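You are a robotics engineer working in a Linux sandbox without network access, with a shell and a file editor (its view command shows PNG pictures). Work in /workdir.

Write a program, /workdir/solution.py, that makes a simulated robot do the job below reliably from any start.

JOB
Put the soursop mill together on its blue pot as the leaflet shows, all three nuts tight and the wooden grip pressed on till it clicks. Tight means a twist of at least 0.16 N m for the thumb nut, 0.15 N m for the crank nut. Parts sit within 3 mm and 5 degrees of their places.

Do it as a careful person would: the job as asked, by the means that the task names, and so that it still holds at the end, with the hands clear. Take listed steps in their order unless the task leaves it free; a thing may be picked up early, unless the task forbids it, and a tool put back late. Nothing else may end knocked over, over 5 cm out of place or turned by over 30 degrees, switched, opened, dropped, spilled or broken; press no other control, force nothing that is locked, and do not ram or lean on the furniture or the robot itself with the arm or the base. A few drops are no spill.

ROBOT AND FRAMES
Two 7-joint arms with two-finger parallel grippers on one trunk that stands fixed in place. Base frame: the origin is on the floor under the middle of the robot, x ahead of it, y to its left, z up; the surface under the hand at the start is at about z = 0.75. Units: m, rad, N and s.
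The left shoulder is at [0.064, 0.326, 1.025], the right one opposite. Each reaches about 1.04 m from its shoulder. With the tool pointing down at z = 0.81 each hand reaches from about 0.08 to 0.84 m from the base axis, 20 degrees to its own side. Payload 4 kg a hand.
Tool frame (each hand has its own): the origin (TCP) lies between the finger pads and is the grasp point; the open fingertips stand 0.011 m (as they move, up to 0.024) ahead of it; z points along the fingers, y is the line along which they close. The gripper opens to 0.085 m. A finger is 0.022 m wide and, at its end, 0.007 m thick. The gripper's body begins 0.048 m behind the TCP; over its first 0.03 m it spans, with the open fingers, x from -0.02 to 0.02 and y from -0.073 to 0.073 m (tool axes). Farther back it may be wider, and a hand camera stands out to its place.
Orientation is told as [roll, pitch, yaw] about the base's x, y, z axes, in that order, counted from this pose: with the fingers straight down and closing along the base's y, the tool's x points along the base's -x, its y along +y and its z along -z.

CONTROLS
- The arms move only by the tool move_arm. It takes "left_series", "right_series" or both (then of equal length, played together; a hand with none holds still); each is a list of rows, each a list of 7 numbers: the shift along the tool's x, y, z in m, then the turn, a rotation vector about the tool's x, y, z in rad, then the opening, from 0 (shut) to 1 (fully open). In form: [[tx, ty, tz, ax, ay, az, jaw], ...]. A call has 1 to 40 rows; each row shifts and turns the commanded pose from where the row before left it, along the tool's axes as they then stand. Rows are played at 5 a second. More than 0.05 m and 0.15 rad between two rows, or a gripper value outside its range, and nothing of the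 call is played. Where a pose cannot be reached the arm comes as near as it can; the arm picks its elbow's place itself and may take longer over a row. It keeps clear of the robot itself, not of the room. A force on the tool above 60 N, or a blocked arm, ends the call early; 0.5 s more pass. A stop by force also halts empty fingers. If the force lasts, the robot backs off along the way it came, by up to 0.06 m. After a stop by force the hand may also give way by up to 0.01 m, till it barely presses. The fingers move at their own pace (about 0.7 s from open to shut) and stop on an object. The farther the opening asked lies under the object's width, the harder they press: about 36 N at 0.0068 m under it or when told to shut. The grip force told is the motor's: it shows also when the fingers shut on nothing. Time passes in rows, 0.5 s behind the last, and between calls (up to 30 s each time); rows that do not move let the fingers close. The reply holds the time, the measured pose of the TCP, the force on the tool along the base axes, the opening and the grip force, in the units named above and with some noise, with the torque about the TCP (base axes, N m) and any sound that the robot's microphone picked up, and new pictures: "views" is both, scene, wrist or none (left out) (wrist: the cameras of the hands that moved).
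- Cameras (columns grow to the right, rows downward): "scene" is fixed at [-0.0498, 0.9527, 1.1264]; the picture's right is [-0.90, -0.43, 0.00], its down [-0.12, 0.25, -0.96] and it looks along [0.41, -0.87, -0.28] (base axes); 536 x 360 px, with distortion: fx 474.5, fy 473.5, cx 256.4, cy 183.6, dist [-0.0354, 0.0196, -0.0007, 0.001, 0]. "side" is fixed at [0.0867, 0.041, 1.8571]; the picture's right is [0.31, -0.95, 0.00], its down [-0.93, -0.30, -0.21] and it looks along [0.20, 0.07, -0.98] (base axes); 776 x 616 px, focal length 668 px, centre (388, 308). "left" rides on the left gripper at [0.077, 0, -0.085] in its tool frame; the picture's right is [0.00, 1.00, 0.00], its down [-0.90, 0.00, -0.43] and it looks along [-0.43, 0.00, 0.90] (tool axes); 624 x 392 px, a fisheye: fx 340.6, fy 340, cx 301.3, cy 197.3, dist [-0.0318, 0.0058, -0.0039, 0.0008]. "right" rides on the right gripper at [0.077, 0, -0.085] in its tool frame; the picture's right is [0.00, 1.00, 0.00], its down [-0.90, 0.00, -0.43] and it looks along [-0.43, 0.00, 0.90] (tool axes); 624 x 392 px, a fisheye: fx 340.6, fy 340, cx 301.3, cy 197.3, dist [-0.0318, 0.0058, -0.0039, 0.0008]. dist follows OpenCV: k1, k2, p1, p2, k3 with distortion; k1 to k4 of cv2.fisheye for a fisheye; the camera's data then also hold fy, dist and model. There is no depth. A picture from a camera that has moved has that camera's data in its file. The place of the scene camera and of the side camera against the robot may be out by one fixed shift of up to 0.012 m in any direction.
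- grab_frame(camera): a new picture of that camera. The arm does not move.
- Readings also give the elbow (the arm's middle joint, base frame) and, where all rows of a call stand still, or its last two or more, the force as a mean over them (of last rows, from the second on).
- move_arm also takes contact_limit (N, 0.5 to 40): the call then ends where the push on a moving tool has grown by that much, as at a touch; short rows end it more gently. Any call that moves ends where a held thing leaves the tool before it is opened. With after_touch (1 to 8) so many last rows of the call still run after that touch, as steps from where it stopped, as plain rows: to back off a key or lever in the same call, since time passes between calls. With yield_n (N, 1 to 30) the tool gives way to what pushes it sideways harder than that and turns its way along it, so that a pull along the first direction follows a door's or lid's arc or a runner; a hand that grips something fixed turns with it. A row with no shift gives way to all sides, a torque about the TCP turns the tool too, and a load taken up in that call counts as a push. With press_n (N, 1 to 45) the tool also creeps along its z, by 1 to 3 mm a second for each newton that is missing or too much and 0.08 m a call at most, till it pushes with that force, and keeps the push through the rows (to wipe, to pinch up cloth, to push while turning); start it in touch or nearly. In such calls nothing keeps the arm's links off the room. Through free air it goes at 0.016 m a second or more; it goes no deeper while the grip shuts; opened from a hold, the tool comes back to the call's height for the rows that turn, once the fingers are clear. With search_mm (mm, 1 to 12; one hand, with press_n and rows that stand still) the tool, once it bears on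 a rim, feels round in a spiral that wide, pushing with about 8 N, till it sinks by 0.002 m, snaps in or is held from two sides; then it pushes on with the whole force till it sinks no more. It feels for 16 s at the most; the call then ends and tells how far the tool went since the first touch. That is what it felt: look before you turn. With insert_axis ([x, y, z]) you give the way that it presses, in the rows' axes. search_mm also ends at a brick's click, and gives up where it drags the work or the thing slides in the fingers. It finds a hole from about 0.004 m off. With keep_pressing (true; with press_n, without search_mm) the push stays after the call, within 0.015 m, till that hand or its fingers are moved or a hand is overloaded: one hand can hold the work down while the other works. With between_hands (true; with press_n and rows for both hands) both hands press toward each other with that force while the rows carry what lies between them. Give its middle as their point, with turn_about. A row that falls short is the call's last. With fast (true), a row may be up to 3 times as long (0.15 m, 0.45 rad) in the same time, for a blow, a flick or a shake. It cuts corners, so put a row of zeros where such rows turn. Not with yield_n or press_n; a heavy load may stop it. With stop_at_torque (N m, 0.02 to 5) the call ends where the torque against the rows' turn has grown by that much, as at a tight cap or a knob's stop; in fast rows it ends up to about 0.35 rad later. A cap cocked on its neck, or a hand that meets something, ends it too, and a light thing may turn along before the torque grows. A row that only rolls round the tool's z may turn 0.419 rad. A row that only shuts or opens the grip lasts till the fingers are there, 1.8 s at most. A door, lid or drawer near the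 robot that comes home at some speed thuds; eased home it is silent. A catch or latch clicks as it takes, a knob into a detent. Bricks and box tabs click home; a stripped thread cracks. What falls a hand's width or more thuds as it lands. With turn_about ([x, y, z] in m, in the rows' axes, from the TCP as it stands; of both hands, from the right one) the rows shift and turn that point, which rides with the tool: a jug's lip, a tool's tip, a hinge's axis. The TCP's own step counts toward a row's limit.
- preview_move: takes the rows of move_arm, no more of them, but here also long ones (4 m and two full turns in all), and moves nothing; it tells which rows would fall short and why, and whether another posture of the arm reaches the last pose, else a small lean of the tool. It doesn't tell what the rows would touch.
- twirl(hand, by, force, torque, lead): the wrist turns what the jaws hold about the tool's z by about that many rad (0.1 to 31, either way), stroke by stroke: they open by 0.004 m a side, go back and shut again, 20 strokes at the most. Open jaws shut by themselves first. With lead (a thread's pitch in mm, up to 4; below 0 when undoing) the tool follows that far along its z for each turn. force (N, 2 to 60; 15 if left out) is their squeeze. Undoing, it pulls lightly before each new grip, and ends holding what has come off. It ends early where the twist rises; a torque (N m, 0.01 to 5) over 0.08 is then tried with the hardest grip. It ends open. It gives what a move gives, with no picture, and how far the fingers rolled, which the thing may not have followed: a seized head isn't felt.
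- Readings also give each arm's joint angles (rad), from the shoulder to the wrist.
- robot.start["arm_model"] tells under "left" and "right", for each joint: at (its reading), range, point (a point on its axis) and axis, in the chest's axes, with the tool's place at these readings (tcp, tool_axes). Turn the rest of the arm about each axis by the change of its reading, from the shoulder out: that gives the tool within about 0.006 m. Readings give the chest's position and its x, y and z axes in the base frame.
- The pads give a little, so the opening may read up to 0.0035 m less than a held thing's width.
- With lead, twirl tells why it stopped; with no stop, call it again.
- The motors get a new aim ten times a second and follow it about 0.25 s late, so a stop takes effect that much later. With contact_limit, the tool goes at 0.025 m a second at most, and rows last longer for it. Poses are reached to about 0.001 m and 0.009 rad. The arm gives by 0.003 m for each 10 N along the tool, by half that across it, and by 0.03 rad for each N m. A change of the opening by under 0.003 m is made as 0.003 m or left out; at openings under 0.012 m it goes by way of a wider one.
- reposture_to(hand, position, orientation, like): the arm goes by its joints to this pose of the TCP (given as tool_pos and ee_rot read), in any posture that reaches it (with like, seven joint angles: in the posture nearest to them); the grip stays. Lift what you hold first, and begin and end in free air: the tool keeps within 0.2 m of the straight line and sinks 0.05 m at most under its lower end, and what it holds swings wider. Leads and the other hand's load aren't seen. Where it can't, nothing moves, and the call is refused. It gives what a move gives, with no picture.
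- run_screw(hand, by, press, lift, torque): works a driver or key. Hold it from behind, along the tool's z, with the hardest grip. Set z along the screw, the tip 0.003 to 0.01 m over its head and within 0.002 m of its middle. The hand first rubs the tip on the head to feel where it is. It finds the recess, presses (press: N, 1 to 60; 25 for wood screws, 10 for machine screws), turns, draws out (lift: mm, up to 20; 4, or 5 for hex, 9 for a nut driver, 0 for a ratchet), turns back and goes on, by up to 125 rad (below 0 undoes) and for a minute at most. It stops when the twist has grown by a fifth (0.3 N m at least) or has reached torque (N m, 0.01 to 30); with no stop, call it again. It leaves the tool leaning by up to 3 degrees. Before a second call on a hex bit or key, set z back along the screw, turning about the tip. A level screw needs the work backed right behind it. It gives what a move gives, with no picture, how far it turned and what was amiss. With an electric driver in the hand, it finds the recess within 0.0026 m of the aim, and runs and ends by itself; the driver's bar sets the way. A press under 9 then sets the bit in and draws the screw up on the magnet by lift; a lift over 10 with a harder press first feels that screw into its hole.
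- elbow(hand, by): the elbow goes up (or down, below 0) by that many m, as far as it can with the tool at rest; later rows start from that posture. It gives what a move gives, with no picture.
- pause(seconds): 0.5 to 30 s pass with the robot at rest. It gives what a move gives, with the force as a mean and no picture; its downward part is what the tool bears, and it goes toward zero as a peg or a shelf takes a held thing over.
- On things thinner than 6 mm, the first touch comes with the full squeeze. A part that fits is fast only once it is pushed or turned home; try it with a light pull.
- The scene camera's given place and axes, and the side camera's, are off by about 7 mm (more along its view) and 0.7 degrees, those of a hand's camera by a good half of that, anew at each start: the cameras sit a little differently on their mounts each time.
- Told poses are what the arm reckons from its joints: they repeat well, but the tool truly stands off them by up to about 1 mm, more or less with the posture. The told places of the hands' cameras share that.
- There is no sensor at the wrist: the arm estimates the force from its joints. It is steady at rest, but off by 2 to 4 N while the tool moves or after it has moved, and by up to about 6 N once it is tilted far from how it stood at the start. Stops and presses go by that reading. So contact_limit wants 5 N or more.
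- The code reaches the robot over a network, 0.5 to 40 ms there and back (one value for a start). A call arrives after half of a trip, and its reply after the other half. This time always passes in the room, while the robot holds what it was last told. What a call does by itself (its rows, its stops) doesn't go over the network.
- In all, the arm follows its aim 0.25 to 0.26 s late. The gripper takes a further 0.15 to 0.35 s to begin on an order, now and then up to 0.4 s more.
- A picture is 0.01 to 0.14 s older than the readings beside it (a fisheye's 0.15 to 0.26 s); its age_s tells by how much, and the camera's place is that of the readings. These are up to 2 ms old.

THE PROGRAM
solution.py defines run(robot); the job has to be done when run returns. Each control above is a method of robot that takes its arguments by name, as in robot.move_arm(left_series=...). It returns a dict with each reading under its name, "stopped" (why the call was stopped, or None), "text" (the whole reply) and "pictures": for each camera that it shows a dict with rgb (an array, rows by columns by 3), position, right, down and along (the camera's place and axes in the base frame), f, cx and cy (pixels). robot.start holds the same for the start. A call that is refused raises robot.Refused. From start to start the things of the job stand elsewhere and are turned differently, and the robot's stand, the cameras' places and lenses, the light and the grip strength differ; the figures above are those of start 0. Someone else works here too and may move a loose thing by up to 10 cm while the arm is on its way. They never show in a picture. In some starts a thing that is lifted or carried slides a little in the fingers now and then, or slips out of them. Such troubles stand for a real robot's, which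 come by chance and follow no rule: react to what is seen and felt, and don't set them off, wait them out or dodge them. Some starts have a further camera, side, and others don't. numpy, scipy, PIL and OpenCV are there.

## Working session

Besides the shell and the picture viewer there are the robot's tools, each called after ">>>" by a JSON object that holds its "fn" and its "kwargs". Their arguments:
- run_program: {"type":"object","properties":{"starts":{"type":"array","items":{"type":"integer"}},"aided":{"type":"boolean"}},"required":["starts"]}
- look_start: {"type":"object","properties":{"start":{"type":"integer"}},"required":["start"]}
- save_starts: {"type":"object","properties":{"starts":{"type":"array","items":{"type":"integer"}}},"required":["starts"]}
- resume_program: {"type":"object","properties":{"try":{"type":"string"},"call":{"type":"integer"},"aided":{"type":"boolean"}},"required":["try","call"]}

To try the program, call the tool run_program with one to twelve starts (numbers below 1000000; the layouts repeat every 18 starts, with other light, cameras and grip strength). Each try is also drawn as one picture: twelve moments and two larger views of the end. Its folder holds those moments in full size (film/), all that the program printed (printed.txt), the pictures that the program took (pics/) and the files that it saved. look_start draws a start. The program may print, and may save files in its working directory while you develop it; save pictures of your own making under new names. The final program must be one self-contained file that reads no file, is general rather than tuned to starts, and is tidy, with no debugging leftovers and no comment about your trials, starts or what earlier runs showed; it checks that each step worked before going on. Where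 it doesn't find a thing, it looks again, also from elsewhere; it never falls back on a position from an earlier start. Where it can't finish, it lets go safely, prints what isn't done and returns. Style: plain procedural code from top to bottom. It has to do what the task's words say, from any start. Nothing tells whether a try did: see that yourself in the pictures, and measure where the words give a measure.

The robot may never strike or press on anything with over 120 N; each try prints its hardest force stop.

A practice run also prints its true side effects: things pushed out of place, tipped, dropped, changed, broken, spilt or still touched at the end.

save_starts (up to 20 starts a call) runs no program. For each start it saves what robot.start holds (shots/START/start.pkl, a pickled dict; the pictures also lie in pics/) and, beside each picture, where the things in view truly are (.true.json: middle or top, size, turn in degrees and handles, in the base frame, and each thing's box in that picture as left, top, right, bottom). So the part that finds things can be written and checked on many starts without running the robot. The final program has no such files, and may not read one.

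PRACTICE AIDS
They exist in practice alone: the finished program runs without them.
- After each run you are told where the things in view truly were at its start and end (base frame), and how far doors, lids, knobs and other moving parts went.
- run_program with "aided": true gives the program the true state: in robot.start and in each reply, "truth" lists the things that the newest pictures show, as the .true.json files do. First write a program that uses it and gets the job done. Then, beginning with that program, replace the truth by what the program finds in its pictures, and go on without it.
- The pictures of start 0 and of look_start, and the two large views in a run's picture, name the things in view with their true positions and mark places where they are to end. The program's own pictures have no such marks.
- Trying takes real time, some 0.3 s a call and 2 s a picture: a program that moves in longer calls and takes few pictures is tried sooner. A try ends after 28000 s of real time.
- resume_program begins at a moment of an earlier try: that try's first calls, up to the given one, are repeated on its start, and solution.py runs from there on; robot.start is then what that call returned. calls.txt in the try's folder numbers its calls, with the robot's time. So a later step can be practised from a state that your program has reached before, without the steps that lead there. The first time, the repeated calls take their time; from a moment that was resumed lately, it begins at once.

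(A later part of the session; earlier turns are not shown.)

View /workdir/tmp/ends043.png

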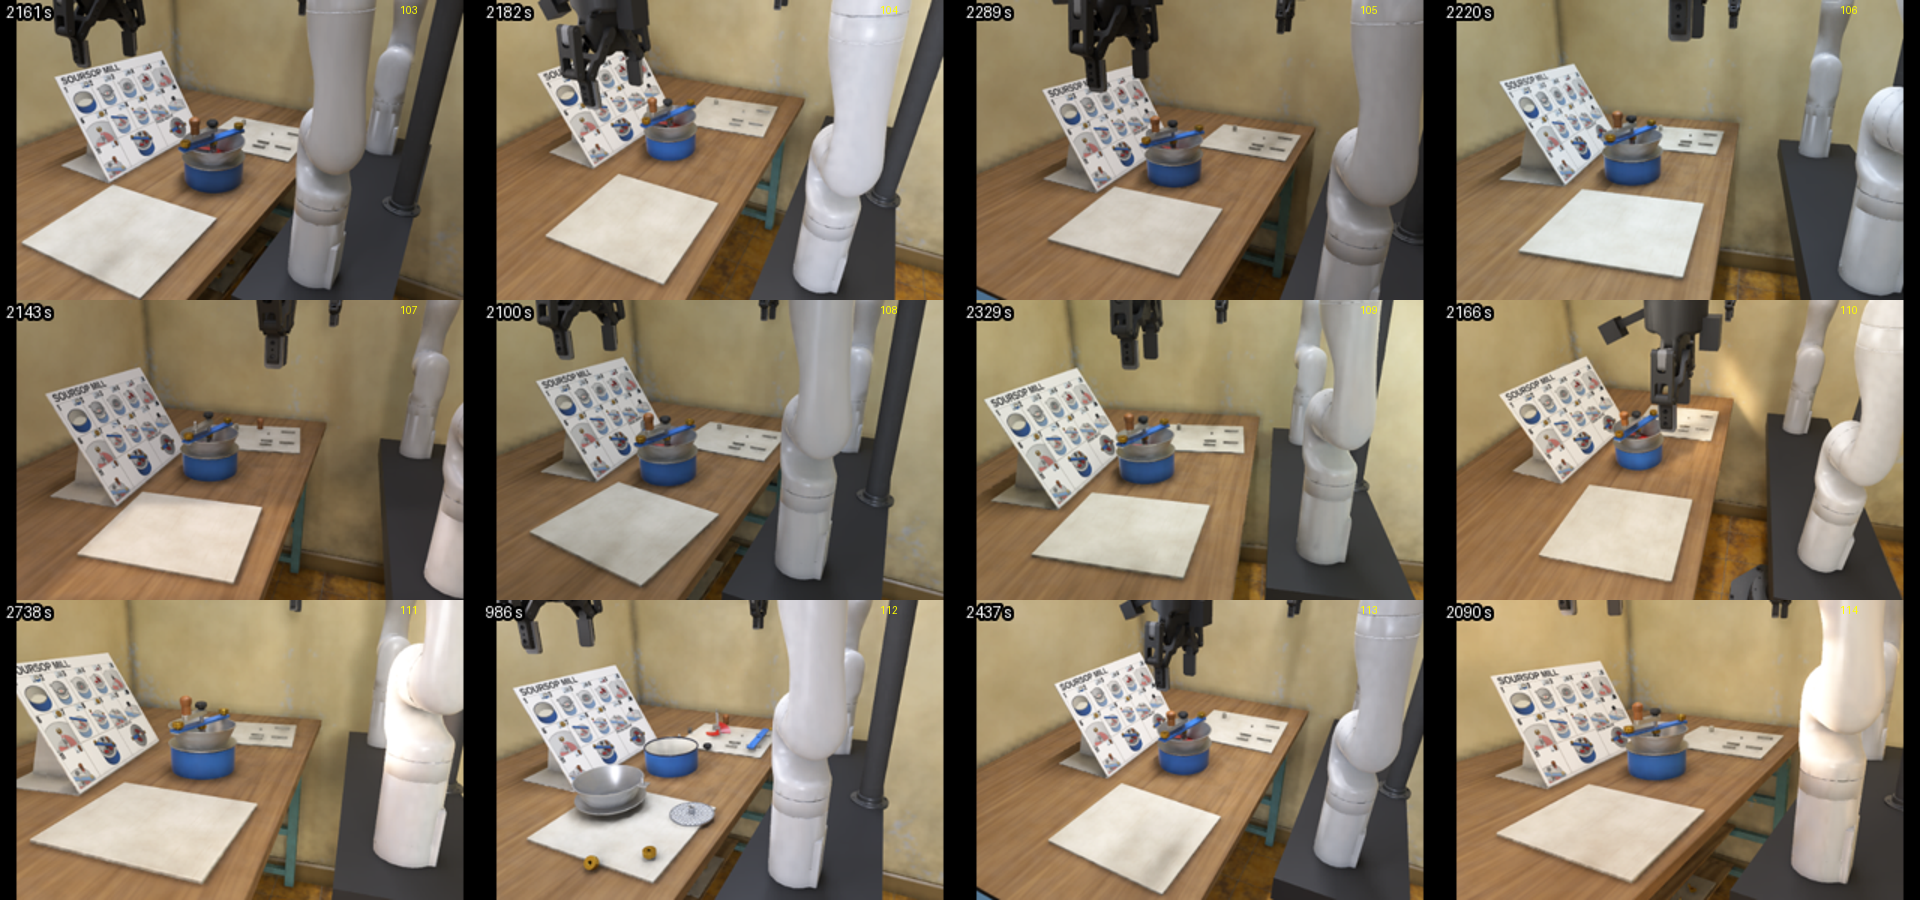

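View /workdir/runs/043_start105/film.png

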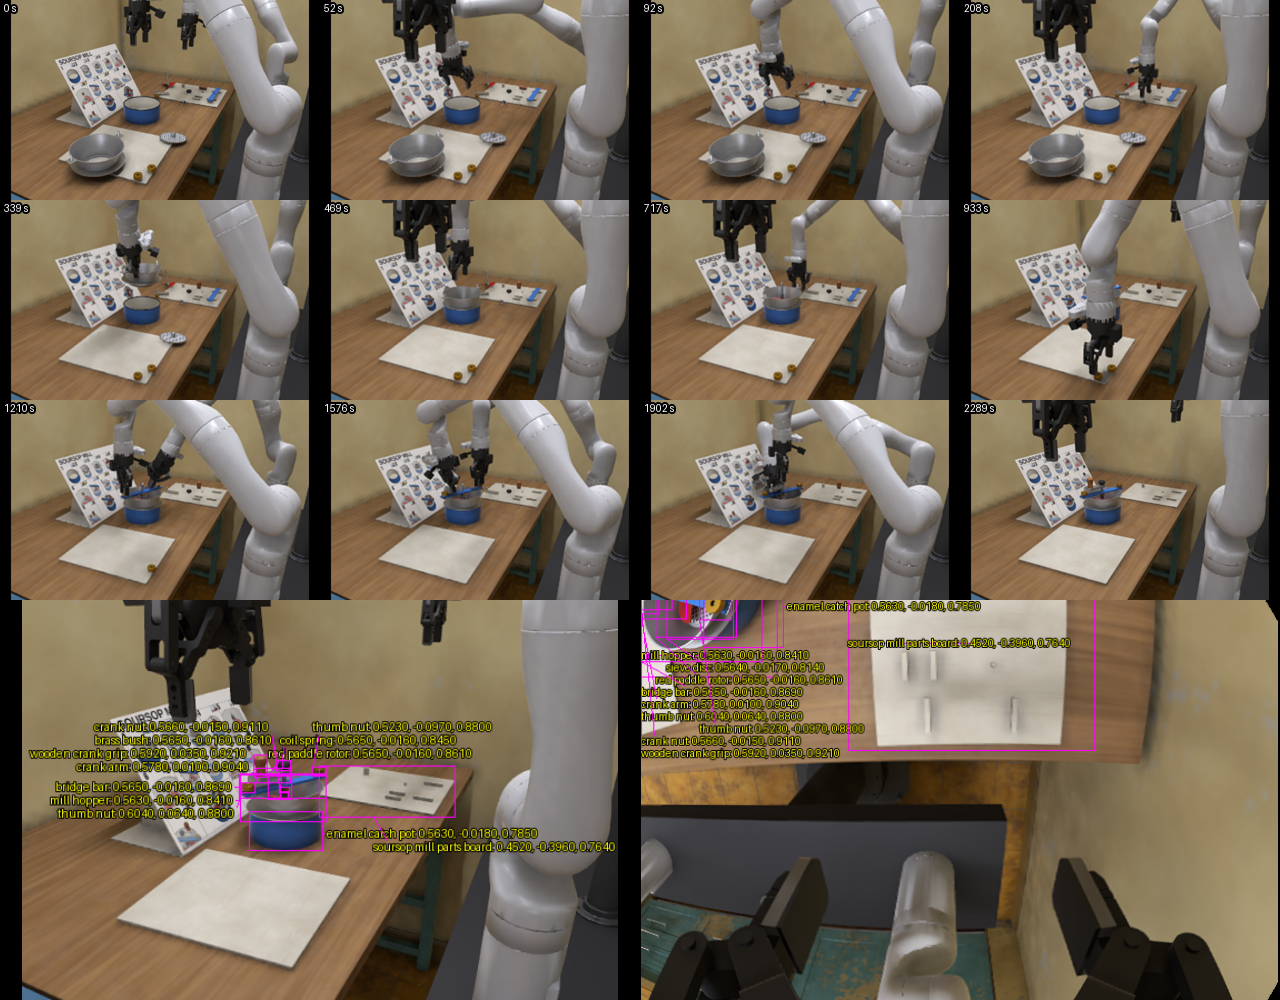

